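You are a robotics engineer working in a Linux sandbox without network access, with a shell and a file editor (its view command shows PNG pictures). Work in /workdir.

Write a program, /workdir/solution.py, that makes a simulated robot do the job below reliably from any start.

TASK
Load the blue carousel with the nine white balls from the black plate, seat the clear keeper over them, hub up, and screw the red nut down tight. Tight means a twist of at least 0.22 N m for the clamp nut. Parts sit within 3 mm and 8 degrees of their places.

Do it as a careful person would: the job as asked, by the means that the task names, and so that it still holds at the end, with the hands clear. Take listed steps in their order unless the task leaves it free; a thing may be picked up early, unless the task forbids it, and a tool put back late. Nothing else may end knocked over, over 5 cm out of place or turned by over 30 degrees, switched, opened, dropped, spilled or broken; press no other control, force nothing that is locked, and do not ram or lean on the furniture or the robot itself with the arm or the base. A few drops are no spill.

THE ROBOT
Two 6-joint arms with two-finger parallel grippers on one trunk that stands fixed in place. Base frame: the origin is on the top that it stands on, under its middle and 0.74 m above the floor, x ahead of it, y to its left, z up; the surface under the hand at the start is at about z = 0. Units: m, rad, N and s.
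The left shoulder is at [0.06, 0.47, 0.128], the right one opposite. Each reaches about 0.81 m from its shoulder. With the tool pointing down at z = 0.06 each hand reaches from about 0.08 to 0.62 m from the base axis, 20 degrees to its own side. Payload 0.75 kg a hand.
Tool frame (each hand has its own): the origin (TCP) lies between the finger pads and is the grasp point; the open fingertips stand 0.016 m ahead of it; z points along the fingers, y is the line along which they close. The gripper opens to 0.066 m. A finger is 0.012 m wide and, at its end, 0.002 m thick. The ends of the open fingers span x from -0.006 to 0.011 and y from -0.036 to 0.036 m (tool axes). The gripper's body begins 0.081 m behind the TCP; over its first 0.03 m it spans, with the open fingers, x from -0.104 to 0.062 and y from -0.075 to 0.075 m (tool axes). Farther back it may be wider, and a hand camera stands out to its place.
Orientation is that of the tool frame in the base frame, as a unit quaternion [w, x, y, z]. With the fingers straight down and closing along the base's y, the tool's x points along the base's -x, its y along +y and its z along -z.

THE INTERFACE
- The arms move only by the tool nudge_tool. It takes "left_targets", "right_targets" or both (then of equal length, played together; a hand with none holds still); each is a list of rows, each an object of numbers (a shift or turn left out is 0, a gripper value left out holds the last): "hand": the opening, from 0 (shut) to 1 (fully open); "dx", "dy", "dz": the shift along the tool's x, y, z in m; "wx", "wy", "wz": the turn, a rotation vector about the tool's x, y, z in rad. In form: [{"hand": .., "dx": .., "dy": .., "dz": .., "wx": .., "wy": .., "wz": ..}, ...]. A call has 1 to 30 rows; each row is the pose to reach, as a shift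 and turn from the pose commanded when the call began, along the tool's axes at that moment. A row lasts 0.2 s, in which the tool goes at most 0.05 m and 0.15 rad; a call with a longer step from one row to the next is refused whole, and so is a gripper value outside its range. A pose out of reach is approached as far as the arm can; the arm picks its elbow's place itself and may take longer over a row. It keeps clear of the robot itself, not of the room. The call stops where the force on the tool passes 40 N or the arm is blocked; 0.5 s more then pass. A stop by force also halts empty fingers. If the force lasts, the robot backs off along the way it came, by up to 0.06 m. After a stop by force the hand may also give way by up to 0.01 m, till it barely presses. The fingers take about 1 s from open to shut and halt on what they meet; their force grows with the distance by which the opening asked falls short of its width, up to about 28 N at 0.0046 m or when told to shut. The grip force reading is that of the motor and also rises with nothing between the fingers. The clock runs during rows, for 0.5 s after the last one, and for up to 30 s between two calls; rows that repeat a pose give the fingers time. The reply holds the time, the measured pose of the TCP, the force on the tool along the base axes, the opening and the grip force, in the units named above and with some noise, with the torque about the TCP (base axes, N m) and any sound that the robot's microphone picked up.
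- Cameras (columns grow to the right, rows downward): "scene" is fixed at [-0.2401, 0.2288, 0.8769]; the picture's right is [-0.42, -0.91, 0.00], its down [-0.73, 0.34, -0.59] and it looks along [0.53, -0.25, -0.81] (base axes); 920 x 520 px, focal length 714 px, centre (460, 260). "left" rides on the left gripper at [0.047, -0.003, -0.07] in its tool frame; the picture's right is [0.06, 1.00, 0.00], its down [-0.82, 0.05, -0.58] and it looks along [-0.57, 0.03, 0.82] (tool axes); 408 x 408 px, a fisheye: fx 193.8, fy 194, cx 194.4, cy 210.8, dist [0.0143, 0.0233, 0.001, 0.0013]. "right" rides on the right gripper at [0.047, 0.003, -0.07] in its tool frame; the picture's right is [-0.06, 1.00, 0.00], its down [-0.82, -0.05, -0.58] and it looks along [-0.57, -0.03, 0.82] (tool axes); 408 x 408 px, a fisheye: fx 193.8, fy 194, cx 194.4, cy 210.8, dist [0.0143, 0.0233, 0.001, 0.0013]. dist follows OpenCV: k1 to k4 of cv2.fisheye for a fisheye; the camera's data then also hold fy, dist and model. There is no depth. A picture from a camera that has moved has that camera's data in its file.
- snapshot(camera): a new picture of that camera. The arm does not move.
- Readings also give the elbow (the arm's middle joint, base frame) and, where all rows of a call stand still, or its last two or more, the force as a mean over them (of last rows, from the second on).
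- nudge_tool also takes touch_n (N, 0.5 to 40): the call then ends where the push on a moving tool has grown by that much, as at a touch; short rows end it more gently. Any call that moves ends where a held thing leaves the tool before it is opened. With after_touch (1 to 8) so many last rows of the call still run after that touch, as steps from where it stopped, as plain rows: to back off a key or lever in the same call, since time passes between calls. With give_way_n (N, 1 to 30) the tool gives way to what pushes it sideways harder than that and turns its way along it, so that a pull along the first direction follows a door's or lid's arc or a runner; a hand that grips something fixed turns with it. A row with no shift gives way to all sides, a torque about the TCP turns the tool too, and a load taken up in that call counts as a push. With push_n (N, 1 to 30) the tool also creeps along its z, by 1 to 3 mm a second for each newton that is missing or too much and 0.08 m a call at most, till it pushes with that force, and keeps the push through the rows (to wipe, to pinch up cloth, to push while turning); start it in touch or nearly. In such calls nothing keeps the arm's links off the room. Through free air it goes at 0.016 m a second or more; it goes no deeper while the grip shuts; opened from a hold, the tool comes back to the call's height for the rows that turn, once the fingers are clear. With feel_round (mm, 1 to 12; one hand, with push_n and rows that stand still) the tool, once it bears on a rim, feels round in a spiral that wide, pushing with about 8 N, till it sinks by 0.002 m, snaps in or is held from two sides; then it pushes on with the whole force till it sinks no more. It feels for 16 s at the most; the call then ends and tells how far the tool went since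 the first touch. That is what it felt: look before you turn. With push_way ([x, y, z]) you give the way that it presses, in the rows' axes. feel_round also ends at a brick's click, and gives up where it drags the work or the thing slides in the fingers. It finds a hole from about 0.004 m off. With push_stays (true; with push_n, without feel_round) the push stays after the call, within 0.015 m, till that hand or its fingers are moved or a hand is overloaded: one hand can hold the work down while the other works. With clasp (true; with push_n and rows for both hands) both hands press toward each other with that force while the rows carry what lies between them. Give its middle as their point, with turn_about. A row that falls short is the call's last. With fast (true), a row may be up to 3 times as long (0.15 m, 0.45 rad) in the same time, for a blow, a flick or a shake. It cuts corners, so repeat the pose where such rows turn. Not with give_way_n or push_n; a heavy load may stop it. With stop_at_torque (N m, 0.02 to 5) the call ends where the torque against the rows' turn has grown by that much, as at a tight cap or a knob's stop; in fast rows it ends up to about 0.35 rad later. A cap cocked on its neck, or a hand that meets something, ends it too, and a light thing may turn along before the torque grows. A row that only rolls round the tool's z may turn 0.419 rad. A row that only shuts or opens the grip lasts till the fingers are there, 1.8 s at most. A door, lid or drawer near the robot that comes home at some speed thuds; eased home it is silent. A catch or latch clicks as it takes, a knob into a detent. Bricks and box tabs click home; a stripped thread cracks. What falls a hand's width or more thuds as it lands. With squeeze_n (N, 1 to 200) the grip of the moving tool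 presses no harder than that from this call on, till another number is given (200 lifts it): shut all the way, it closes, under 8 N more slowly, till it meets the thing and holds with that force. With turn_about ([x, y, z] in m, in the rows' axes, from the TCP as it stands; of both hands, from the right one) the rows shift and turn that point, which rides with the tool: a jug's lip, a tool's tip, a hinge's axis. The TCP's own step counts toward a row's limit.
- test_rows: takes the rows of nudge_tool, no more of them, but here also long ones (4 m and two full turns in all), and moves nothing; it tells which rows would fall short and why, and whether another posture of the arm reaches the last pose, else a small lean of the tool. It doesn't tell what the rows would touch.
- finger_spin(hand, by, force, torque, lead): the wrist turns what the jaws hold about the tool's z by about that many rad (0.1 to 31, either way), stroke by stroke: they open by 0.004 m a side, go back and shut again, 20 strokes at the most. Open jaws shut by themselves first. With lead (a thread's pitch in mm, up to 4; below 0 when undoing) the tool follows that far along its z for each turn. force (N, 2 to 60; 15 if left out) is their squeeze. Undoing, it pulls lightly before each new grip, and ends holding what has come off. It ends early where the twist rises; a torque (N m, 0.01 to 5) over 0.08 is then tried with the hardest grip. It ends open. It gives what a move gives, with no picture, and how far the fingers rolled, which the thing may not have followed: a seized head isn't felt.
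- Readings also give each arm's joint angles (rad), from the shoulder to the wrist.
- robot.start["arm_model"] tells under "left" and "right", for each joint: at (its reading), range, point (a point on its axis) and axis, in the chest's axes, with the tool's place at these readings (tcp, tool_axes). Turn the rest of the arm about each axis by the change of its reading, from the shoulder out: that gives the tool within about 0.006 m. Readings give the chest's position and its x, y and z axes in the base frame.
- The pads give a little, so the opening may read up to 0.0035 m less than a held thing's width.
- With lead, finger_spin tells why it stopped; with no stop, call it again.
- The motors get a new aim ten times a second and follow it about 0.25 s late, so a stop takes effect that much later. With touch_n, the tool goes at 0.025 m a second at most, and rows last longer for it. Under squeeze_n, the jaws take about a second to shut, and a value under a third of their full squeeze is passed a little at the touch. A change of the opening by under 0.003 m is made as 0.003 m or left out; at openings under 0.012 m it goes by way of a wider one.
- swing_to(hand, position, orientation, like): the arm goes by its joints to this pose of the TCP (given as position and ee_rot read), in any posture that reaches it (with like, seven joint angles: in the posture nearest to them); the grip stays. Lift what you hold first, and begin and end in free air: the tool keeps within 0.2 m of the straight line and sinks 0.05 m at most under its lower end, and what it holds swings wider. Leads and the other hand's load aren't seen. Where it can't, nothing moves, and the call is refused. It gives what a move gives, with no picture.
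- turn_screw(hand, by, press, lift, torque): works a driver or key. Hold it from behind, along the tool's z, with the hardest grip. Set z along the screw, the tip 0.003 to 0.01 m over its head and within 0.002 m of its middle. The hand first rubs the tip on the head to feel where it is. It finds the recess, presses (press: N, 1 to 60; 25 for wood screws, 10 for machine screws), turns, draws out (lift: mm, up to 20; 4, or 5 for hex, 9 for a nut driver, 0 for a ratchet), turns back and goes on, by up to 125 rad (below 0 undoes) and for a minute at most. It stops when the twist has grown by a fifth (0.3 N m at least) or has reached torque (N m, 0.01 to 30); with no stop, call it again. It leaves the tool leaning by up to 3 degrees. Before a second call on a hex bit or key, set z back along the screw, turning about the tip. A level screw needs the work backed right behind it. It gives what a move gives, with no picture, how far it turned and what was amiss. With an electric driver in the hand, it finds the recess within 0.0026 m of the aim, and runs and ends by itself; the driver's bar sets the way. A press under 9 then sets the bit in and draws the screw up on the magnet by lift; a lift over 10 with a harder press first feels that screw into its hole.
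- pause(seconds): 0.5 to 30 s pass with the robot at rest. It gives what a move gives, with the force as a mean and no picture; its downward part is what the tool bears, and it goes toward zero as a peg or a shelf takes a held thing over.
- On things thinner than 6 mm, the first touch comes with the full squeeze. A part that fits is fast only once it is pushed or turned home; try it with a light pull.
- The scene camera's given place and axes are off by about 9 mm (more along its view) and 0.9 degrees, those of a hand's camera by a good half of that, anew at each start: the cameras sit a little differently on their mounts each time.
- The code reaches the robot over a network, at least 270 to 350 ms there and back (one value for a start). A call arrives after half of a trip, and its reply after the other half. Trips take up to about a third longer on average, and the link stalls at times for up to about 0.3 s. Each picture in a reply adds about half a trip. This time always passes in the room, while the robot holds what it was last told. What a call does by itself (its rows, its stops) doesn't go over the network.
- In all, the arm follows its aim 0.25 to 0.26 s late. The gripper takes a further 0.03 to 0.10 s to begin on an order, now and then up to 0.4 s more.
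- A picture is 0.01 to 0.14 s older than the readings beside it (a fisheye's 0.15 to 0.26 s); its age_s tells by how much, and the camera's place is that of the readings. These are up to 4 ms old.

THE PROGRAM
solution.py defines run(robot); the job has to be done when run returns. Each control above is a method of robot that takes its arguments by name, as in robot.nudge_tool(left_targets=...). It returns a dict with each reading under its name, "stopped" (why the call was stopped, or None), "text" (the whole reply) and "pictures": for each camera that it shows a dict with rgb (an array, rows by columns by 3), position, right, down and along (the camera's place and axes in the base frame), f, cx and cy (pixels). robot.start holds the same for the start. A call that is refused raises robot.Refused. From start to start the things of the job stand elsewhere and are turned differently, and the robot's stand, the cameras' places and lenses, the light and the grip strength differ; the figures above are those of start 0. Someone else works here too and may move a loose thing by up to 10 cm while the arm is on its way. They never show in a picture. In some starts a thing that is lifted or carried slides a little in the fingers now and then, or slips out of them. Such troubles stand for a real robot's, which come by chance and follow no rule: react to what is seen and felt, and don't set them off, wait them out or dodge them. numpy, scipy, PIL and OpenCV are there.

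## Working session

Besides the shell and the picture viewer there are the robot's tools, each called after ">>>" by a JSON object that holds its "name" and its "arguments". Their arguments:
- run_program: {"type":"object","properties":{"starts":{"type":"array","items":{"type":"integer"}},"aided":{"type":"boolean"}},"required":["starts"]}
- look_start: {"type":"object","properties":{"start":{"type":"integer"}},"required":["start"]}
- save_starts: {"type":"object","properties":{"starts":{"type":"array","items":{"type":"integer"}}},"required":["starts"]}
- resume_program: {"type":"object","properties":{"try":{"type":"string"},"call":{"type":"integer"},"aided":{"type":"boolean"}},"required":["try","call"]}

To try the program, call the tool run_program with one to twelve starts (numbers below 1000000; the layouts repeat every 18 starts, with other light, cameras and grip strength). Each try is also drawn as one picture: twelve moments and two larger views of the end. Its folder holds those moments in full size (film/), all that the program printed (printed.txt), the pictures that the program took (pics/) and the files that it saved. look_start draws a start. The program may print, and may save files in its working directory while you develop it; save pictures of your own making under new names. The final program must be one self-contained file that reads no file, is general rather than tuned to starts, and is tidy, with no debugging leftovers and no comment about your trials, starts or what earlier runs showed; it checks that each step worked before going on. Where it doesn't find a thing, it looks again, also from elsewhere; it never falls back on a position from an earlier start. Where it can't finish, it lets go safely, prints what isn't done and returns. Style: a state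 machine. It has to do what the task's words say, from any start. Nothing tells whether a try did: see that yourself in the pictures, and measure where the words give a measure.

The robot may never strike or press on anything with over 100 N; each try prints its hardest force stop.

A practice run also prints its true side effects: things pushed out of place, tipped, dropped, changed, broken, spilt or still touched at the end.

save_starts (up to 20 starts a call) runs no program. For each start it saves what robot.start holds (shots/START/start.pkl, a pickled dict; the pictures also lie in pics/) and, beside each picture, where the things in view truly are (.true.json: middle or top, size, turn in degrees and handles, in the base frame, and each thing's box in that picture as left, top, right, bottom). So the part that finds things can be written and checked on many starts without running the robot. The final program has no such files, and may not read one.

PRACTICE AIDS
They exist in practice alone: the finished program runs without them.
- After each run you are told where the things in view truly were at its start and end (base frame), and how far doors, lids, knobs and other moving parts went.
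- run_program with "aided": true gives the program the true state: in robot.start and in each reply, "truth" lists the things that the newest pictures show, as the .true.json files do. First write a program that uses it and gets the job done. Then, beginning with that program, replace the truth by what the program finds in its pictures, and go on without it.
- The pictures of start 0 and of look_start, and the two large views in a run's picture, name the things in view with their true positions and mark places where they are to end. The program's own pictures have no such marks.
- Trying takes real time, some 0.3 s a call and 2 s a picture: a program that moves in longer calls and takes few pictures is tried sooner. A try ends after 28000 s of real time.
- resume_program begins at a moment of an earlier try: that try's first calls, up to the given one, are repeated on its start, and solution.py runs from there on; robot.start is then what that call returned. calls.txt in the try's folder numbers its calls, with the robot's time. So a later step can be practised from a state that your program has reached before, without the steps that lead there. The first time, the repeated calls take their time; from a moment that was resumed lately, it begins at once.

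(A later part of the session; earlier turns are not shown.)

View /workdir/m408.png

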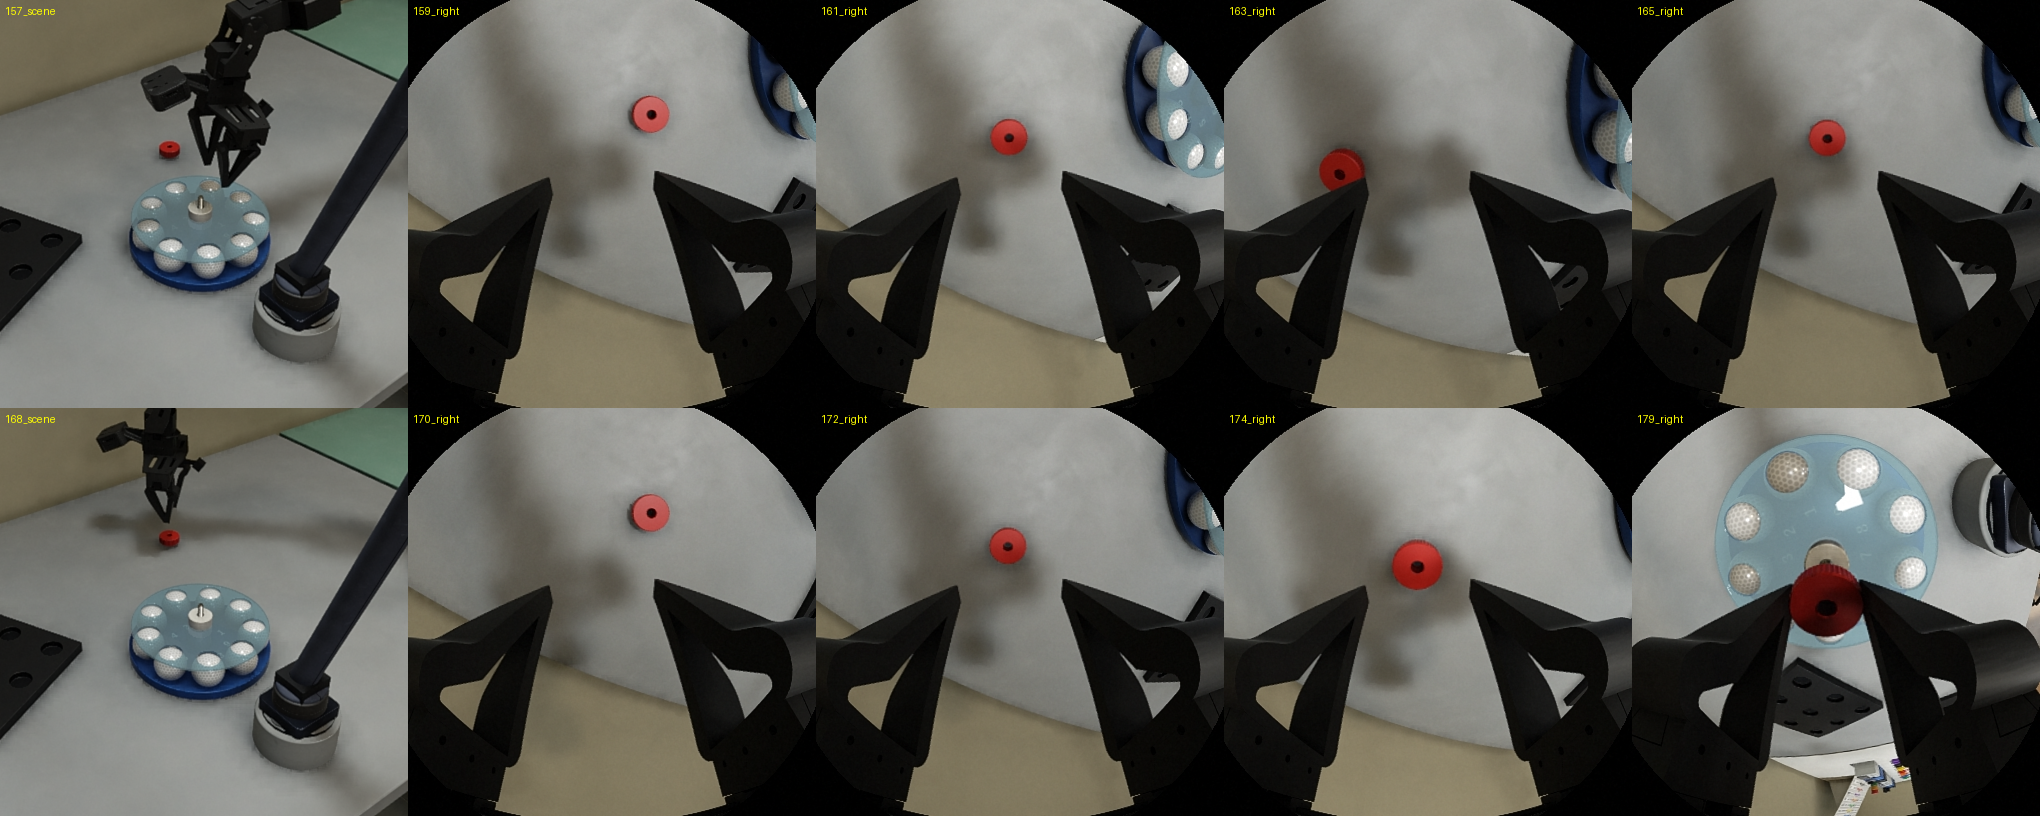

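```bash
cd /workdir && tail -75 runs/027_start407/calls.txt | cut -c1-100; ls *.py; ls runs/026_start4218; cat runs/026_start4218/solution.py; cat runs/026_start4218/printed.txt
```

```text
189 542.7 s nudge_tool
190 544.5 s nudge_tool
191 546.3 s nudge_tool
192 548.0 s nudge_tool
193 549.7 s nudge_tool
194 550.0 s snapshot
195 551.6 s nudge_tool
196 553.0 s nudge_tool
197 554.3 s pause
198 555.6 s pause
199 556.9 s pause
200 558.2 s pause
201 559.8 s nudge_tool
202 561.1 s pause
203 562.4 s pause
204 563.7 s pause
205 565.0 s pause
206 566.4 s nudge_tool
207 567.7 s pause
208 569.0 s pause
209 570.3 s pause
210 571.7 s pause
211 573.1 s nudge_tool
212 574.4 s pause
213 575.7 s pause
214 577.0 s pause
215 578.3 s pause
216 579.7 s nudge_tool
217 581.0 s pause
218 582.3 s pause
219 583.6 s pause
220 584.9 s pause
221 586.3 s nudge_tool
222 587.6 s pause
223 588.9 s pause
224 590.2 s pause
225 591.5 s pause
226 592.9 s nudge_tool
227 594.2 s pause
228 595.6 s pause
229 596.9 s pause
230 598.2 s pause
231 599.6 s nudge_tool
232 601.0 s pause
233 602.3 s pause
234 603.5 s pause
235 604.9 s pause
236 605.2 s snapshot
237 606.8 s nudge_tool
238 608.1 s pause
239 609.4 s pause
240 610.6 s pause
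241 612.0 s pause
242 612.3 s snapshot
243 613.9 s nudge_tool
244 615.1 s pause
245 616.5 s pause
246 617.8 s pause
247 619.1 s pause
248 619.4 s snapshot
249 621.0 s nudge_tool
250 622.3 s pause
251 623.6 s pause
252 624.9 s pause
253 626.2 s pause
254 627.7 s nudge_tool
255 629.0 s pause
256 630.3 s pause
257 631.6 s pause
258 632.9 s pause
259 634.1 s nudge_tool
260 635.2 s swing_to
261 639.0 s nudge_tool
262 639.3 s snapshot
263 645.1 s nudge_tool
build.py
chk.py
dev_src.py
ed.py
final_018.py
final_023.py
final_027.py
g10.py
g11.py
g8.py
g9.py
geo1.py
geo2.py
geo3.py
geo4.py
geo5.py
geo6.py
geo7.py
kin.py
ld.py
lib.py
mont.py
mont408.py
p1.py
p2.py
p3.py
p4.py
p5.py
p6.py
p7.py
probe_head.py
solution.py
t1.py
t2.py
t3.py
t4.py
t5.py
t6.py
t7.py
tools.py
tw.py
vx.py
calls.txt
film
film.png
pics
printed.txt
solution.py
import numpy as np
def run(robot):
    s=min(('left','right'),key=lambda s:robot.start[s+'_position'][2])
    st=dict(cmd=0.0,q0=robot.start[s+'_joint angles'][6])
    def yaws():
        t={x['name']:x for x in robot.snapshot(camera=s).get('truth',[])}
        return [t.get(n,{}).get('yaw') for n in ('clamp nut','scan carousel')]
    def go(a,n=4,look=False,tag=''):
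        r=robot.nudge_tool(**{s+'_targets':[{'wz':a/2},{'wz':a}]});st['cmd']+=a
        T=np.mean([robot.pause(seconds=0.5)[s+'_wrist_torque'][2] for _ in range(n)])
        q=r[s+'_joint angles'][6]-st['q0']
        extra=[k for k in r if 'sound' in k or 'heard' in k]
        print(tag,'q %.3f lag %.3f T %.2f'%(q,st['cmd']-q,T),yaws() if look else '',[r[k] for k in extra] or '',r['stopped'] or '')
    for a in [-.08]*4+[.08]*4: go(a,8,tag='empty%+d'%np.sign(a))
    robot.nudge_tool(**{s+'_targets':[{'hand':0}]});robot.nudge_tool(**{s+'_targets':[{'hand':0}]})
    for a in [.015]*4+[-.008]*7: go(a,4,tag='hyst')
    for k in range(9): go(.08,4,True,'on')
    robot.nudge_tool(**{s+'_targets':[{'hand':0.7}]})
empty-1 q -0.068 lag -0.012 T -0.04   
empty-1 q -0.149 lag -0.011 T -0.02   
empty-1 q -0.224 lag -0.016 T -0.03   
empty-1 q -0.309 lag -0.011 T -0.04   
empty+1 q -0.232 lag -0.008 T 0.01   
empty+1 q -0.156 lag -0.004 T 0.01   
empty+1 q -0.079 lag -0.001 T 0.00   
empty+1 q 0.005 lag -0.005 T -0.00   
hyst q 0.001 lag 0.014 T 0.19   
hyst q 0.007 lag 0.023 T 0.23   
hyst q 0.017 lag 0.028 T 0.26   
hyst q 0.028 lag 0.032 T 0.29   
hyst q 0.040 lag 0.012 T 0.20   
hyst q 0.042 lag 0.002 T 0.15   
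hyst q 0.040 lag -0.004 T 0.11   
hyst q 0.036 lag -0.008 T -0.01   
hyst q 0.035 lag -0.015 T 0.03   
hyst q 0.029 lag -0.017 T -0.03   
hyst q 0.024 lag -0.020 T -0.05   
on q 0.029 lag 0.055 T 0.39 [-161.0, -90.0]  
on q 0.111 lag 0.053 T 0.43 [-163.0, -90.0]  
on q 0.195 lag 0.049 T 0.44 [-164.0, -91.0]  
on q 0.274 lag 0.050 T 0.42 [-165.0, -91.0]  
on q 0.382 lag 0.022 T 0.20 [-166.0, -91.0]  
on q 0.457 lag 0.027 T 0.24 [-166.0, -91.0]  
on q 0.529 lag 0.035 T 0.34 [-167.0, -92.0]  
on q 0.602 lag 0.042 T 0.37 [-169.0, -93.0]  
on q 0.701 lag 0.023 T 0.27 [-169.0, -93.0]  
```

View /workdir/runs/027_start406/film.png

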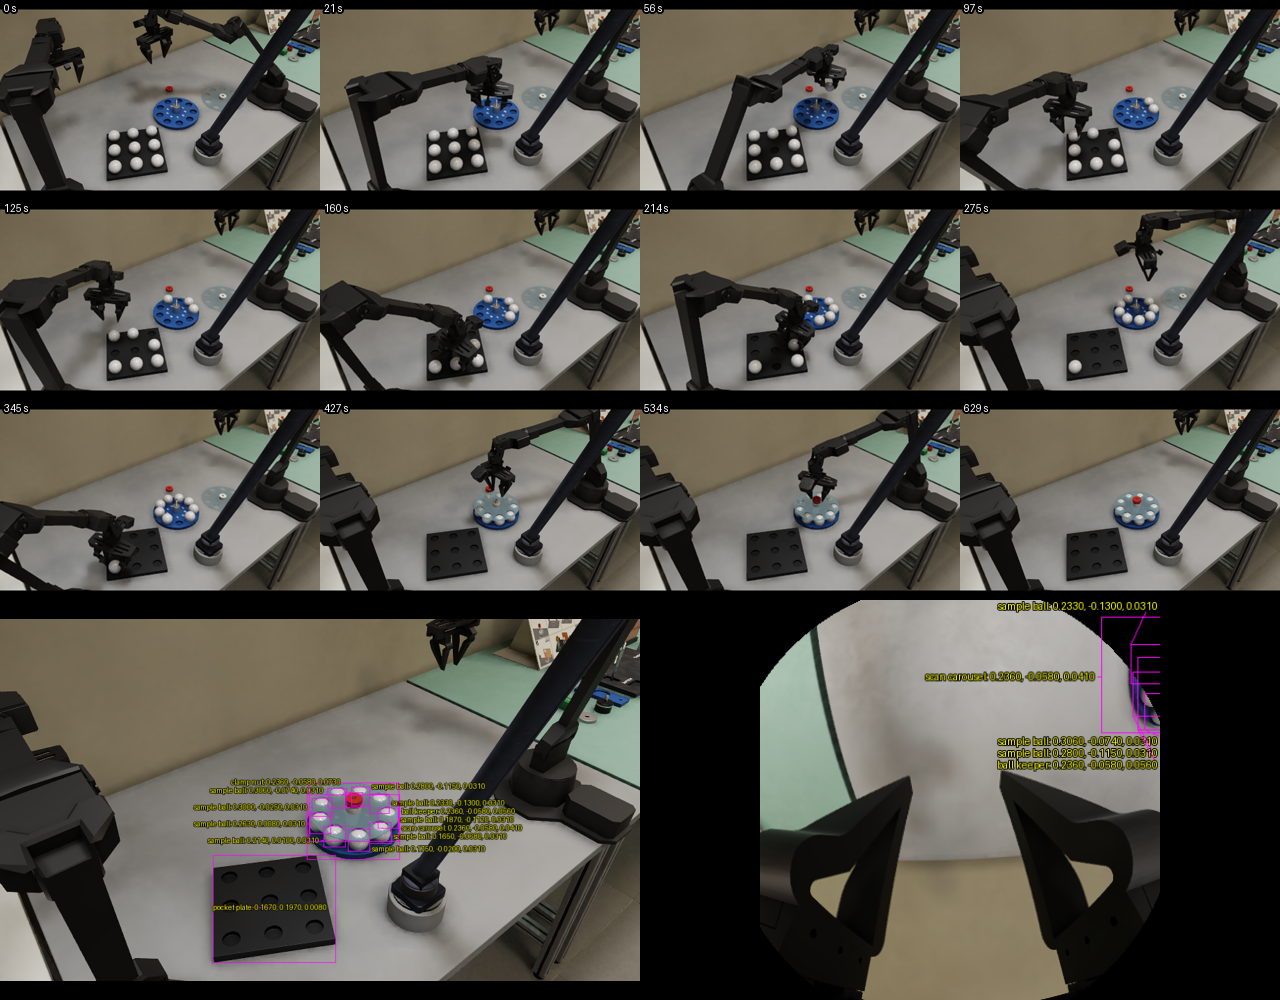

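```bash
cd /workdir && for d in runs/024_start309 runs/025_start311; do echo == $d; cat $d/solution.py; cat $d/printed.txt; done; ls runs | grep -v -E "^0(18|19|23|27)" | tr '\n' ' '
```

```text
== runs/024_start309
import numpy as np
def run(robot):
    s=min(('left','right'),key=lambda s:robot.start[s+'_position'][2])
    def yaws():
        t={x['name']:x for x in robot.snapshot(camera=s).get('truth',[])}
        return [t.get(n,{}).get('yaw') for n in ('clamp nut','scan carousel')]
    def show(r,tag):
        T=np.mean([robot.pause(seconds=0.5)[s+'_wrist_torque'][2] for _ in range(6)])
        print(tag,'q',r[s+'_joint angles'][6],'Tz %.2f'%T,yaws())
    go=lambda rows: robot.nudge_tool(**{s+'_targets':rows})
    show(go([{'hand':0}]),s)
    for k in range(12): show(go([{'wz':-0.03},{'wz':-0.06}]),k)
    go([{'hand':0.7}])
right q 1.997 Tz 0.03 [-180.0, -102.0]
0 q 1.976 Tz -0.21 [-179.0, -102.0]
1 q 1.923 Tz -0.27 [-176.0, -102.0]
2 q 1.859 Tz -0.24 [-173.0, -102.0]
3 q 1.792 Tz -0.19 [-170.0, -102.0]
4 q 1.724 Tz -0.13 [-166.0, -102.0]
5 q 1.656 Tz -0.05 [-162.0, -102.0]
6 q 1.6 Tz -0.13 [-159.0, -102.0]
7 q 1.539 Tz -0.12 [-156.0, -102.0]
8 q 1.471 Tz -0.14 [-152.0, -102.0]
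9 q 1.414 Tz -0.09 [-149.0, -102.0]
10 q 1.349 Tz -0.12 [-145.0, -102.0]
11 q 1.29 Tz -0.10 [-142.0, -102.0]
== runs/025_start311
import numpy as np
def run(robot):
    s=min(('left','right'),key=lambda s:robot.start[s+'_position'][2])
    def yaws():
        t={x['name']:x for x in robot.snapshot(camera=s).get('truth',[])}
        return [t.get(n,{}).get('yaw') for n in ('clamp nut','scan carousel')]
    def show(r,tag):
        T=np.mean([robot.pause(seconds=0.5)[s+'_wrist_torque'][2] for _ in range(6)])
        print(tag,'q',r[s+'_joint angles'][6],'Tz %.2f'%T,yaws())
    go=lambda rows: robot.nudge_tool(**{s+'_targets':rows})
    show(go([{'hand':0}]),s)
    for k in range(12): show(go([{'wz':-0.03},{'wz':-0.06}]),k)
    go([{'hand':0.7}])
right q 2.232 Tz 0.01 [168.0, -93.0]
0 q 2.203 Tz -0.15 [168.0, -93.0]
1 q 2.162 Tz -0.25 [170.0, -93.0]
2 q 2.107 Tz -0.24 [172.0, -93.0]
3 q 2.04 Tz -0.20 [176.0, -93.0]
4 q 1.972 Tz -0.17 [179.0, -93.0]
5 q 1.902 Tz -0.12 [-177.0, -93.0]
6 q 1.847 Tz -0.12 [-174.0, -93.0]
7 q 1.777 Tz -0.09 [-170.0, -93.0]
8 q 1.721 Tz -0.10 [-167.0, -93.0]
9 q 1.639 Tz -0.02 [-163.0, -93.0]
10 q 1.585 Tz -0.07 [-160.0, -93.0]
11 q 1.524 Tz -0.06 [-156.0, -93.0]
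002_start0 003_start0 003_start3 003_start9 004_start0 005_start0 006_start0 007_start0 007_start10 007_start11 007_start16 008_start19 008_start20 008_start22 008_start23 008_start25 008_start31 008_start32 008_start34 009_start36 009_start39 009_start42 009_start44 009_start45 009_start48 010_start101 010_start102 010_start103 010_start104 010_start105 010_start106 010_start107 010_start108 010_start109 010_start110 010_start111 010_start45 011_start107 012_start109 013_start110 013_start112 013_start113 013_start114 013_start115 013_start116 013_start117 013_start118 013_start119 013_start120 013_start121 013_start122 014_start104 014_start109 015_start101 015_start102 016_start119 016_start120 017_start114 017_start122 017_start123 017_start124 017_start125 017_start126 017_start127 017_start128 017_start129 017_start130 017_start131 017_start132 020_start70220 021_start70220 022_start107 022_start109 022_start124 022_start216 022_start4218 022_start45 022_start70220 024_start309 025_start311 026_start4218 
```

```bash
cd /workdir && grep -n "def tighten" -A75 solution.py; grep -n "TIGHT\|TWIST" solution.py
```

```text
1239:    def tighten(self):
1240-        """Turn the nut on in small steps until it bears the wanted twist or takes the carousel along.
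1241-
1242-        Pads that slip on the nut catch hold again further on, so a stall alone is no reason to stop.
1243-        """
1244-        arm = self.arm
1245-        self.straddle_nut(max(arm.stance[3], arm.chain.bearing(self.nut) - 1.7), PART_HOLD[0])
1246-        if self.nut[2] > BOSS_Z + HUB_Z + 0.003:
1247-            raise Trouble("the nut sticks before it is down")
1248-        if not arm.grip(2 * NUT_R):
1249-            raise Trouble("the fingers missed the nut")
1250-        twists, stalled = [0.0], False
1251-        while len(twists) <= 12 and max(twists) < TWIST_WANTED:
1252-            roll = 0.1 if stalled else np.clip(TWIST_WANTED - twists[-1], 0.05, 0.1)
1253-            if arm.work_hand(rolls=[roll / 3, 2 * roll / 3, roll]):
1254-                raise Trouble("the tightening was stopped")
1255-            twists.append(arm.twist())
1256-            stalled = len(twists) > 4 and max(twists[-3:]) < max(twists[:-3]) + 0.01
1257-            if stalled and (max(twists) <= TWIST_FREE or self.carousel_has_turned()):
1258-                break
1259-        arm.open_to(NUT_OPENING)
1260-        if max(twists) <= TWIST_FREE:
1261-            return self.run_down
1262-        if max(twists) < TWIST_ENOUGH:
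1263-            raise Trouble(f"the twist only reached {max(twists):.2f} N m")
1264-        self.tight = True
1265-        print(f"The nut bore a twist of {max(twists):.2f} N m.")
1266-        return self.check_nut
1267-
1268-    # -- looking
1269-
1270-    def overviews(self):
1271-        """Views of the whole table, each with the doubt about it: the fixed camera's, then the hands'."""
1272-        for _ in range(2):
1273-            picture = self.robot.snapshot(camera="scene")["pictures"]["scene"]
1274-            view = View(picture, balance=self.scene_balance)
1275-            yield view, FIXED
1276-            self.withdraw()
1277-        for arm in self.working_arm_first() if self.load is None else ():
1278-            self.switch_to(arm)
1279-            for x, y in ((0.17, 0.24), (0.36, 0.14), (0.44, 0.40)):
1280-                arm.travel(stance([x, -arm.chain.sense * y, 0.25], 0.0))
1281-                yield arm.look(), FINE if arm.calibrated else ROUGH
1282-
1283-    def note_carousel(self, pose):
1284-        self.sighted = pose
1285-        self.carousel = Pose.upright(np.r_[pose.p[:2], np.clip(pose.p[2], -0.002, 0.002)], pose.yaw)
1286-        self.loose = [ball for ball in self.loose if self.pocket_of(ball, BALL_R) is None]
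1287-
1288-    def sight_carousel(self, view, spread=FINE):
1289-        """Bring the carousel's pose and state up to date from a view; tells whether it shows there."""
1290-        for covered in (True, False) if self.keeper_on else (False,):
1291-            pose = find_carousel(view, spread, self.carousel, self.filled, covered)
1292-            if pose:
1293-                self.keeper_on = covered
1294-                if not (covered or spread is FIXED or self.load is KEEPER):
1295-                    self.filled = pocket_states(view, pose, self.filled)
1296-                self.note_carousel(pose)
1297-                self.sighted_in = view
1298-                return True
1299-        return False
1300-
1301-    def search_carousel(self):
1302-        """Look for the carousel all over the table; returns the view that shows it."""
1303-        arm = self.arm
1304-        for view, spread in self.overviews():
1305-            if self.sight_carousel(view, spread):
1306-                if self.arm is not arm:
1307-                    self.switch_to(arm)
1308-                return view
1309-        raise Trouble("the carousel is nowhere to be seen")
1310-
1311-    def stayed(self, before):
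1312-        """Whether the carousel still stands about where it stood before."""
1313-        turn = abs(wrap(self.carousel.yaw - before.yaw))
1314-        return flat_distance(self.carousel.p, before.p) < 0.015 and turn < 0.15
993:TWIST_FREE, TWIST_ENOUGH, TWIST_WANTED = 0.15, 0.33, 0.42
1251:        while len(twists) <= 12 and max(twists) < TWIST_WANTED:
1252:            roll = 0.1 if stalled else np.clip(TWIST_WANTED - twists[-1], 0.05, 0.1)
1257:            if stalled and (max(twists) <= TWIST_FREE or self.carousel_has_turned()):
1260:        if max(twists) <= TWIST_FREE:
1262:        if max(twists) < TWIST_ENOUGH:
```

```bash
cd /workdir && cp runs/025_start311/solution.py solution.py && sed -i 's/range(12): show(go(\[{.wz.:-0.03},{.wz.:-0.06}\]),k)/range(10): show(go([{"wz":-0.02},{"wz":-0.04}]),k)/; s/for _ in range(6)/for _ in range(10)/' solution.py && cat solution.py
```

```text
import numpy as np
def run(robot):
    s=min(('left','right'),key=lambda s:robot.start[s+'_position'][2])
    def yaws():
        t={x['name']:x for x in robot.snapshot(camera=s).get('truth',[])}
        return [t.get(n,{}).get('yaw') for n in ('clamp nut','scan carousel')]
    def show(r,tag):
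        T=np.mean([robot.pause(seconds=0.5)[s+'_wrist_torque'][2] for _ in range(10)])
        print(tag,'q',r[s+'_joint angles'][6],'Tz %.2f'%T,yaws())
    go=lambda rows: robot.nudge_tool(**{s+'_targets':rows})
    show(go([{'hand':0}]),s)
    for k in range(10): show(go([{"wz":-0.02},{"wz":-0.04}]),k)
    go([{'hand':0.7}])
```

>>> {"name": "resume_program", "arguments": {"try": "027_start407", "call": 259, "aided": true}}

```text
start 407: the program ran to its end; ended at 797 s after 133 calls; force stops 0; side effects: none; picture: runs/028_start407/film.png
truly, at the start (base frame, m): scan carousel middle [0.321, 0.006, 0.041], turned -89.0 degrees; sample ball middle [0.187, 0.359, 0.031], turned -108.0 degrees; sample ball middle [0.165, 0.292, 0.031], turned -108.0 degrees; sample ball middle [0.144, 0.226, 0.031], turned -108.0 degrees; sample ball middle [0.254, 0.337, 0.031], turned -108.0 degrees; sample ball middle [0.232, 0.27, 0.031], turned -108.0 degrees; sample ball middle [0.21, 0.204, 0.031], turned -108.0 degrees; sample ball middle [0.32, 0.315, 0.031], turned -108.0 degrees; sample ball middle [0.298, 0.248, 0.031], turned -108.0 degrees; sample ball middle [0.276, 0.182, 0.031], turned -108.0 degrees; ball keeper middle [0.288, -0.295, 0.009], turned -52.0 degrees; clamp nut middle [0.47, -0.087, 0.009], turned 160.0 degrees; pocket plate middle [0.232, 0.27, 0.008], turned -108.0 degrees; battery pack middle [0.308, -0.844, 0.014], turned -4.0 degrees; turntable platter middle [0.222, -0.828, 0.005], turned -90.0 degrees
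truly, at the end (base frame, m): scan carousel middle [0.317, 0.01, 0.041], turned -91.0 degrees; sample ball middle [0.256, 0.047, 0.031], turned -168.0 degrees; sample ball middle [0.294, 0.078, 0.031], turned -84.0 degrees; sample ball middle [0.38, 0.045, 0.031], turned -129.0 degrees; sample ball middle [0.343, 0.077, 0.031], turned -134.0 degrees; sample ball middle [0.388, -0.004, 0.031], turned -141.0 degrees; sample ball middle [0.316, -0.062, 0.031], turned 2.0 degrees; sample ball middle [0.246, -0.001, 0.031], turned -134.0 degrees; sample ball middle [0.27, -0.044, 0.031], turned -77.0 degrees; sample ball middle [0.362, -0.046, 0.031], turned -135.0 degrees; ball keeper middle [0.317, 0.011, 0.056], turned -51.0 degrees; clamp nut middle [0.317, 0.01, 0.073], turned 155.0 degrees; pocket plate middle [0.232, 0.27, 0.008], turned -108.0 degrees; battery pack middle [0.308, -0.844, 0.014], turned -4.0 degrees; turntable platter middle [0.222, -0.828, 0.005], turned -90.0 degrees
left q 1.014 Tz -0.01 [142.0, -91.0]
0 q 1.038 Tz -0.04 [142.0, -91.0]
1 q 1.084 Tz 0.01 [142.0, -91.0]
2 q 1.11 Tz -0.10 [143.0, -91.0]
3 q 1.143 Tz -0.14 [144.0, -91.0]
4 q 1.178 Tz -0.14 [145.0, -91.0]
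5 q 1.213 Tz -0.15 [147.0, -91.0]
6 q 1.251 Tz -0.14 [149.0, -91.0]
7 q 1.293 Tz -0.14 [151.0, -91.0]
8 q 1.332 Tz -0.17 [153.0, -91.0]
9 q 1.374 Tz -0.15 [155.0, -91.0]
```

```bash
cd /workdir && cp final_027.py solution.py && grep -n "def twist" -A22 solution.py; grep -n "def work_hand" -A32 solution.py; grep -n "def straddle_nut" -A40 solution.py; grep -n "def grip" -A16 solution.py; sed -n 130,200p runs/027_start407/calls.txt | tr '\n' ';'; ls runs/027_start407/pics | tail -30 | tr '\n' ' '
```

```text
943:    def twist(self):
944-        """The torque with which the held thing resists a clockwise turn, as a mean of some readings."""
945-        torques = []
946-        for _ in range(4):
947-            self.take(self.robot.pause(seconds=0.5))
948-            torques.append(-self.reading("wrist_torque") @ self.pose.R[:, 2])
949-        return np.mean(torques)
950-
951-    # -- calibration
952-
953-    def calibrate(self, sightings, mount, rough):
954-        """Fit the joints' offsets and the camera's mount to sightings of the standing carousel.
955-
956-        A sighting is a pair of joint readings and the carousel's pose in the camera's frame.
957-        Returns the carousel's pose, or None if the sightings do not agree.
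958-        """
959-        def unpack(x):
960-            return (mount @ Pose(x[6:9], rotation(x[9:12])),
961-                    Pose.upright(rough.p + np.r_[x[12:14], 0.0], rough.yaw + x[14]))
962-
963-        def disagreement(x):
964-            camera, carousel = unpack(x)
965-            poses = [self.chain.forward(q + x[:6]) @ camera @ seen for q, seen in sightings]
914:    def work_hand(self, opening=None, rolls=(), **options):
915-        """Set the fingers, then roll the tool through these angles; tells why it stopped, if so."""
916-        aim = self.aim
917-        rows = [] if opening is None else [{"hand": opening / FULL_OPENING}]
918-        stopped = self.nudge(rows + [{"wz": float(angle)} for angle in rolls], **options)
919-        if not stopped and aim is not None:
920-            self.aim = aim + self.chain.roll * (rolls[-1] if len(rolls) else 0.0)
921-        return stopped
922-
923-    def open_to(self, opening):
924-        """Set the empty fingers, or open them from a hold, and see that they get there."""
925-        for _ in range(3):
926-            if abs(self.opening - opening) < 0.0025 and not self.gripping:
927-                return
928-            self.work_hand(opening)
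929-            self.gripping = False
930-        raise Trouble(f"the {self.side} fingers do not open")
931-
932-    def grip(self, width):
933-        """Shut the fingers; tells whether they hold a thing of this width."""
934-        self.gripping = True
935-        self.work_hand(0.0)
936-        if self.opening > width:
937-            self.work_hand(0.0)
938-        return self.holding(width)
939-
940-    def holding(self, width):
941-        return self.gripping and width - 0.009 < self.opening < width + 0.002
942-
943-    def twist(self):
944-        """The torque with which the held thing resists a clockwise turn, as a mean of some readings."""
945-        torques = []
946-        for _ in range(4):
1550:    def straddle_nut(self, yaw, ahead):
1551-        """Put the open fingers round the nut on the stud, with its axis this far along the tool's x."""
1552-        arm = self.arm
1553-        for _ in range(3):
1554-            goal = self.nut_stances(yaw, self.nut, ahead)[0]
1555-            if np.linalg.norm((arm.stance - goal)[:3]) > 0.015:
1556-                arm.travel(goal)
1557-            elif np.linalg.norm((arm.stance - goal)[3:]) > 0.05:
1558-                arm.go(goal)
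1559-            nut = find_again(arm.look(), Pose(self.nut), nut_outline, FINE)
1560-            if nut is None:
1561-                raise Trouble("the nut is not where it was")
1562-            self.nut = nut.p
1563-            goal = self.nut_stances(yaw, self.nut, ahead)[0]
1564-            miss = arm.stance - goal
1565-            if np.hypot(*miss[:2]) < 0.0012 and abs(miss[2]) < 0.0012:
1566-                return
1567-            if arm.reach(goal, 0.001, 0.0012):
1568-                return
1569-
1570-    # -- the hands
1571-
1572-    def working_arm_first(self):
1573-        return sorted(self.arms, key=lambda arm: arm is not self.arm)
1574-
1575-    def switch_to(self, arm):
1576-        for other in self.arms:
1577-            if other is not arm:
1578-                other.park()
1579-        self.arm = arm
1580-
1581-    def use(self, arm):
1582-        """Make an arm the working one, and calibrate it if that has not been done."""
1583-        self.switch_to(arm)
1584-        arm.calibrated = arm.calibrated or self.calibrate(arm)
1585-        if not arm.calibrated:
1586-            arm.offsets = np.zeros(6)
1587-            self.search_carousel()
1588-            raise Trouble(f"the {arm.side} hand's views of the carousel are unclear or disagree")
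1589-
1590-    def calibrate(self, arm):
932:    def grip(self, width):
933-        """Shut the fingers; tells whether they hold a thing of this width."""
934-        self.gripping = True
935-        self.work_hand(0.0)
936-        if self.opening > width:
937-            self.work_hand(0.0)
938-        return self.holding(width)
939-
940-    def holding(self, width):
941-        return self.gripping and width - 0.009 < self.opening < width + 0.002
942-
943-    def twist(self):
944-        """The torque with which the held thing resists a clockwise turn, as a mean of some readings."""
945-        torques = []
946-        for _ in range(4):
947-            self.take(self.robot.pause(seconds=0.5))
948-            torques.append(-self.reading("wrist_torque") @ self.pose.R[:, 2])
130 361.2 s nudge_tool;131 361.5 s snapshot;132 366.9 s nudge_tool;133 367.2 s snapshot;134 371.9 s nudge_tool;135 372.2 s snapshot;136 376.6 s nudge_tool;137 378.5 s nudge_tool;138 379.9 s nudge_tool;139 384.4 s nudge_tool;140 384.7 s snapshot;141 387.5 s nudge_tool;142 390.2 s nudge_tool;143 390.5 s snapshot;144 392.1 s nudge_tool;145 398.2 s nudge_tool;146 403.4 s nudge_tool;147 403.7 s snapshot;148 405.5 s nudge_tool;149 411.3 s nudge_tool;150 411.6 s snapshot;151 415.3 s nudge_tool;152 421.7 s nudge_tool;153 424.6 s nudge_tool;154 429.9 s nudge_tool;155 433.3 s nudge_tool;156 440.0 s nudge_tool;157 442.9 s nudge_tool;158 443.1 s snapshot;159 450.1 s nudge_tool;160 452.9 s nudge_tool;161 459.1 s nudge_tool;162 462.0 s nudge_tool;163 467.2 s nudge_tool;164 470.0 s nudge_tool;165 470.3 s snapshot;166 477.4 s nudge_tool;167 480.4 s nudge_tool;168 487.4 s nudge_tool;169 490.2 s nudge_tool;170 497.2 s nudge_tool;171 500.1 s nudge_tool;172 500.4 s snapshot;173 502.4 s nudge_tool;174 504.2 s nudge_tool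;175 506.0 s nudge_tool;176 506.3 s snapshot;177 508.3 s nudge_tool;178 514.3 s nudge_tool;179 517.1 s nudge_tool;180 522.9 s nudge_tool;181 525.9 s nudge_tool;182 531.5 s nudge_tool;183 534.4 s nudge_tool;184 534.7 s snapshot;185 536.7 s nudge_tool;186 538.5 s nudge_tool;187 540.4 s nudge_tool;188 540.7 s snapshot;189 542.7 s nudge_tool;190 544.5 s nudge_tool;191 546.3 s nudge_tool;192 548.0 s nudge_tool;193 549.7 s nudge_tool;194 550.0 s snapshot;195 551.6 s nudge_tool;196 553.0 s nudge_tool;197 554.3 s pause;198 555.6 s pause;199 556.9 s pause;200 558.2 s pause;173_right.json 173_right.png 176_right.json 176_right.png 180_left.json 180_left.png 184_left.json 184_left.png 193_left.json 193_left.png 201_left.json 201_left.png 209_left.json 209_left.png 214_left.json 214_left.png 223_left.json 223_left.png 227_left.json 227_left.png 233_left.json 233_left.png 277_left.json 277_left.png 283_left.json 283_left.png 289_left.json 289_left.png 304_left.json 304_left.png 
```

View /workdir/runs/027_start407/film.png

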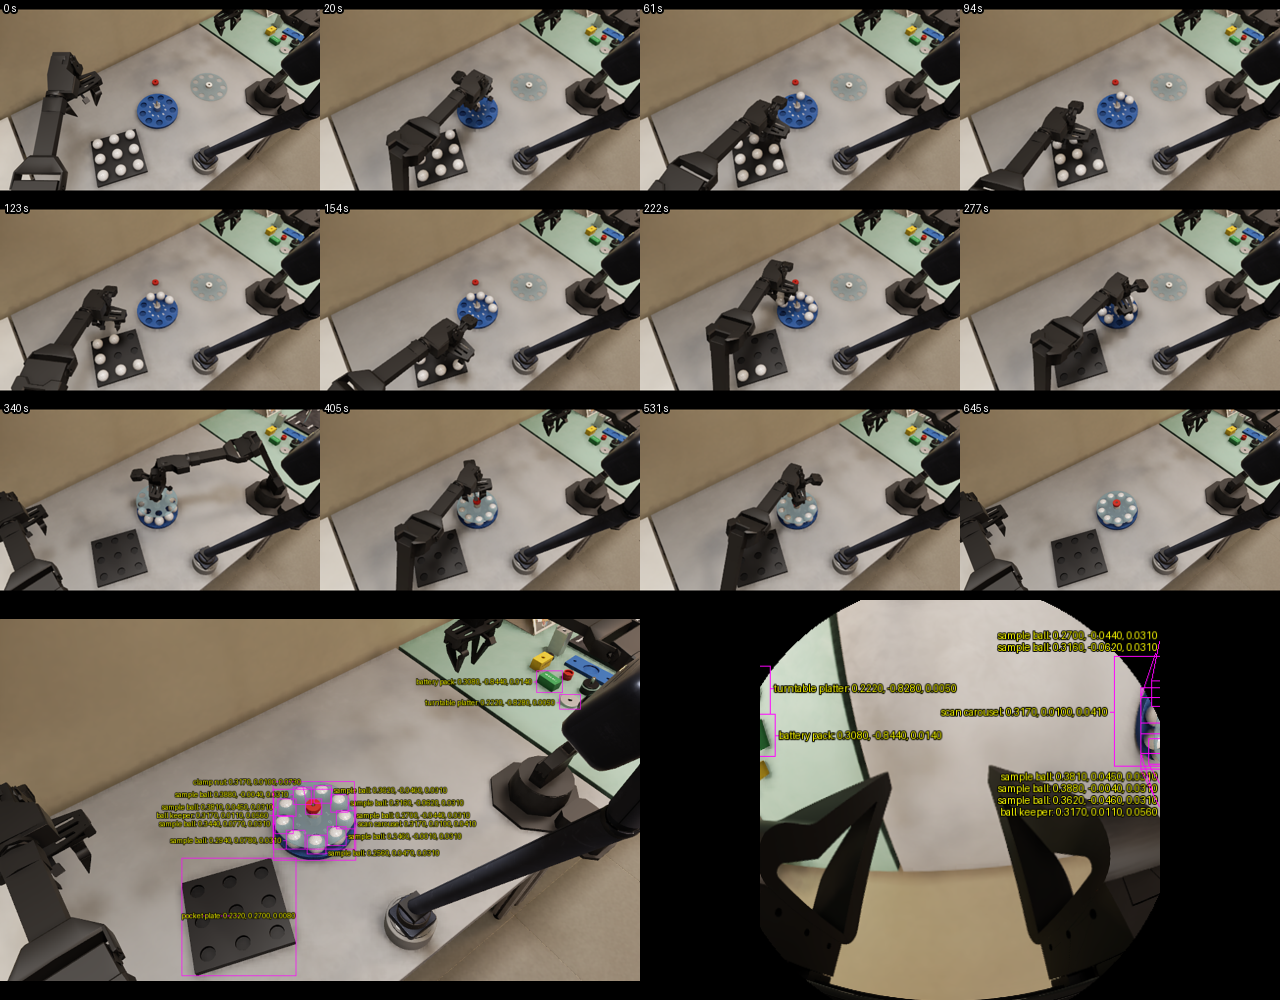

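```bash
cd /workdir && cat > solution.py <<'E'
import numpy as np
def run(robot):
    s=min(('left','right'),key=lambda s:robot.start[s+'_position'][2])
    st=dict(cmd=0.0,q0=robot.start[s+'_joint angles'][6])
    sg=-1 if s=='left' else 1
    def yaws():
        t={x['name']:x for x in robot.snapshot(camera=s).get('truth',[])}
        return [t.get(n,{}).get('yaw') for n in ('clamp nut','scan carousel')], t.get('clamp nut',{}).get('middle')
    def go(a,n=6,look=False,tag=''):
        r=robot.nudge_tool(**{s+'_targets':[{'wz':a/3},{'wz':2*a/3},{'wz':a}]});st['cmd']+=a
        R=[robot.pause(seconds=0.5) for _ in range(n)]
        T=np.mean([x[s+'_wrist_torque'] for x in R],0);F=np.mean([x[s+'_contact_force'] for x in R],0)
        q=sg*(R[-1][s+'_joint angles'][6]-st['q0'])
        print(tag,'q %.3f lag %.3f T'%(q,st['cmd']-q),T.round(2),'F',F.round(1),'p',R[-1][s+'_position'],'w',R[-1][s+'_gripper_width'],R[-1][s+'_grasp_force'],yaws() if look else '',r['stopped'] or '')
    print(s,robot.start[s+'_joint angles'],robot.start[s+'_ee_rot'],yaws())
    for a in [-.08]*3+[.08]*3: go(a,6,tag='empty%+d'%np.sign(a))
    robot.nudge_tool(**{s+'_targets':[{'hand':0}]});robot.nudge_tool(**{s+'_targets':[{'hand':0}]})
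    for k in range(13): go(.1,6,True,'on')
    for k in range(10): go(-.05,6,True,'off')
    robot.nudge_tool(**{s+'_targets':[{'hand':0.7}]})
E
```

```text
(no output)
```

>>> {"name": "resume_program", "arguments": {"try": "027_start407", "call": 194, "aided": true}}

```text
start 407: the program ran to its end; ended at 833 s after 230 calls; force stops 0; side effects: none; picture: runs/029_start407/film.png
truly, at the start (base frame, m): scan carousel middle [0.321, 0.006, 0.041], turned -89.0 degrees; sample ball middle [0.187, 0.359, 0.031], turned -108.0 degrees; sample ball middle [0.165, 0.292, 0.031], turned -108.0 degrees; sample ball middle [0.144, 0.226, 0.031], turned -108.0 degrees; sample ball middle [0.254, 0.337, 0.031], turned -108.0 degrees; sample ball middle [0.232, 0.27, 0.031], turned -108.0 degrees; sample ball middle [0.21, 0.204, 0.031], turned -108.0 degrees; sample ball middle [0.32, 0.315, 0.031], turned -108.0 degrees; sample ball middle [0.298, 0.248, 0.031], turned -108.0 degrees; sample ball middle [0.276, 0.182, 0.031], turned -108.0 degrees; ball keeper middle [0.288, -0.295, 0.009], turned -52.0 degrees; clamp nut middle [0.47, -0.087, 0.009], turned 160.0 degrees; pocket plate middle [0.232, 0.27, 0.008], turned -108.0 degrees; battery pack middle [0.308, -0.844, 0.014], turned -4.0 degrees; turntable platter middle [0.222, -0.828, 0.005], turned -90.0 degrees
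truly, at the end (base frame, m): scan carousel middle [0.324, 0.004, 0.041], turned -90.0 degrees; sample ball middle [0.262, 0.04, 0.031], turned -167.0 degrees; sample ball middle [0.299, 0.072, 0.031], turned -82.0 degrees; sample ball middle [0.387, 0.04, 0.031], turned -126.0 degrees; sample ball middle [0.349, 0.072, 0.031], turned -132.0 degrees; sample ball middle [0.395, -0.008, 0.031], turned -139.0 degrees; sample ball middle [0.325, -0.068, 0.031], turned 4.0 degrees; sample ball middle [0.254, -0.009, 0.031], turned -133.0 degrees; sample ball middle [0.278, -0.051, 0.031], turned -76.0 degrees; sample ball middle [0.371, -0.051, 0.031], turned -133.0 degrees; ball keeper middle [0.324, 0.005, 0.056], turned -50.0 degrees; clamp nut middle [0.324, 0.004, 0.073], turned 147.0 degrees; pocket plate middle [0.232, 0.27, 0.008], turned -108.0 degrees; battery pack middle [0.308, -0.844, 0.014], turned -4.0 degrees; turntable platter middle [0.222, -0.828, 0.005], turned -90.0 degrees
 
on q 0.461 lag 0.039 T [0.15 0.01 0.28] F [ 2.  -5.1  0.5] p [0.3183, 0.0072, 0.0861] w 0.0322 22.1 ([147.0, -90.0], None) 
on q 0.559 lag 0.041 T [-0.54 -0.2   0.32] F [-4.1  5.7 -0.4] p [0.3174, 0.0069, 0.0861] w 0.0322 21.7 ([145.0, -90.0], None) 
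on q 0.661 lag 0.039 T [-0.21 -0.2   0.25] F [-2.4  1.7  0.3] p [0.316, 0.0064, 0.0859] w 0.0328 22.1 ([144.0, -90.0], None) 
on q 0.773 lag 0.027 T [0.16 0.1  0.12] F [ 2.  -6.4  4.1] p [0.3143, 0.0058, 0.0859] w 0.0322 21.7 ([144.0, -90.0], None) 
on q 0.862 lag 0.038 T [0.38 0.12 0.18] F [ 2.7 -7.6  4. ] p [0.3126, 0.006, 0.0856] w 0.0319 21.9 ([144.0, -90.0], None) 
on q 0.958 lag 0.042 T [-0.41 -0.03  0.26] F [-5.7  6.4 -0.1] p [0.3112, 0.006, 0.0858] w 0.0319 22.0 ([143.0, -90.0], None) 
on q 1.073 lag 0.027 T [0.53 0.23 0.14] F [ 0.  -4.3  7. ] p [0.3095, 0.0065, 0.0857] w 0.0308 22.3 ([143.0, -90.0], None) 
on q 1.175 lag 0.025 T [-0.03 -0.03  0.11] F [-7.3  8.2  2.9] p [0.3079, 0.0073, 0.0858] w 0.0294 22.0 ([143.0, -90.0], None) 
on q 1.267 lag 0.033 T [0.21 0.15 0.22] F [-4.   1.4  6.2] p [0.3074, 0.0081, 0.0857] w 0.0285 22.6 ([143.0, -90.0], None) 
off q 1.237 lag 0.013 T [-0.28 -0.13 -0.04] F [-11.7  16.4   0.3] p [0.3071, 0.0077, 0.0857] w 0.0282 21.0 ([143.0, -90.0], None) 
off q 1.189 lag 0.011 T [-0.34 -0.15 -0.06] F [-11.6  16.6   0. ] p [0.3063, 0.0072, 0.0858] w 0.0279 21.7 ([144.0, -90.0], None) 
off q 1.136 lag 0.014 T [-0.32 -0.13 -0.09] F [-10.6  14.5   0.2] p [0.3061, 0.0066, 0.0856] w 0.0278 22.2 ([145.0, -90.0], None) 
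off q 1.091 lag 0.009 T [-0.11 -0.06 -0.11] F [-8.6  9.9  0.5] p [0.3058, 0.0061, 0.0856] w 0.0276 22.4 ([146.0, -90.0], None) 
off q 1.030 lag 0.020 T [0.1  0.   0.04] F [-7.2  4.7  2.9] p [0.2998, 0.0023, 0.0857] w 0.0 16.0 ([147.0, -90.0], None) 
off q 1.030 lag -0.030 T [-0.24 -0.14  0.01] F [-2.4  4.2 -0.9] p [0.2997, 0.0023, 0.0861] w 0.0 15.2 ([147.0, -90.0], None) stopped in row 1 (left hand): the held thing left the tool; the commanded pose is now the measured one
off q 0.981 lag -0.031 T [-0.25 -0.13 -0.  ] F [-2.3  4.3 -1.4] p [0.3002, 0.0025, 0.0862] w 0.0 16.0 ([147.0, -90.0], None) 
off q 0.929 lag -0.029 T [-0.15 -0.07 -0.01] F [-3.8  7.1 -1.5] p [0.2994, 0.002, 0.0863] w 0.0 15.6 ([147.0, -90.0], None) 
off q 0.883 lag -0.033 T [-0.26 -0.14 -0.02] F [-1.9  3.5 -1.8] p [0.2996, 0.002, 0.0866] w 0.0 14.5 ([147.0, -90.0], None) 
off q 0.836 lag -0.036 T [ 0.13  0.18 -0.01] F [ 3.6 -7.8  0.6] p [0.2983, 0.0024, 0.0842] w 0.0 14.8 ([147.0, -90.0], None)
```

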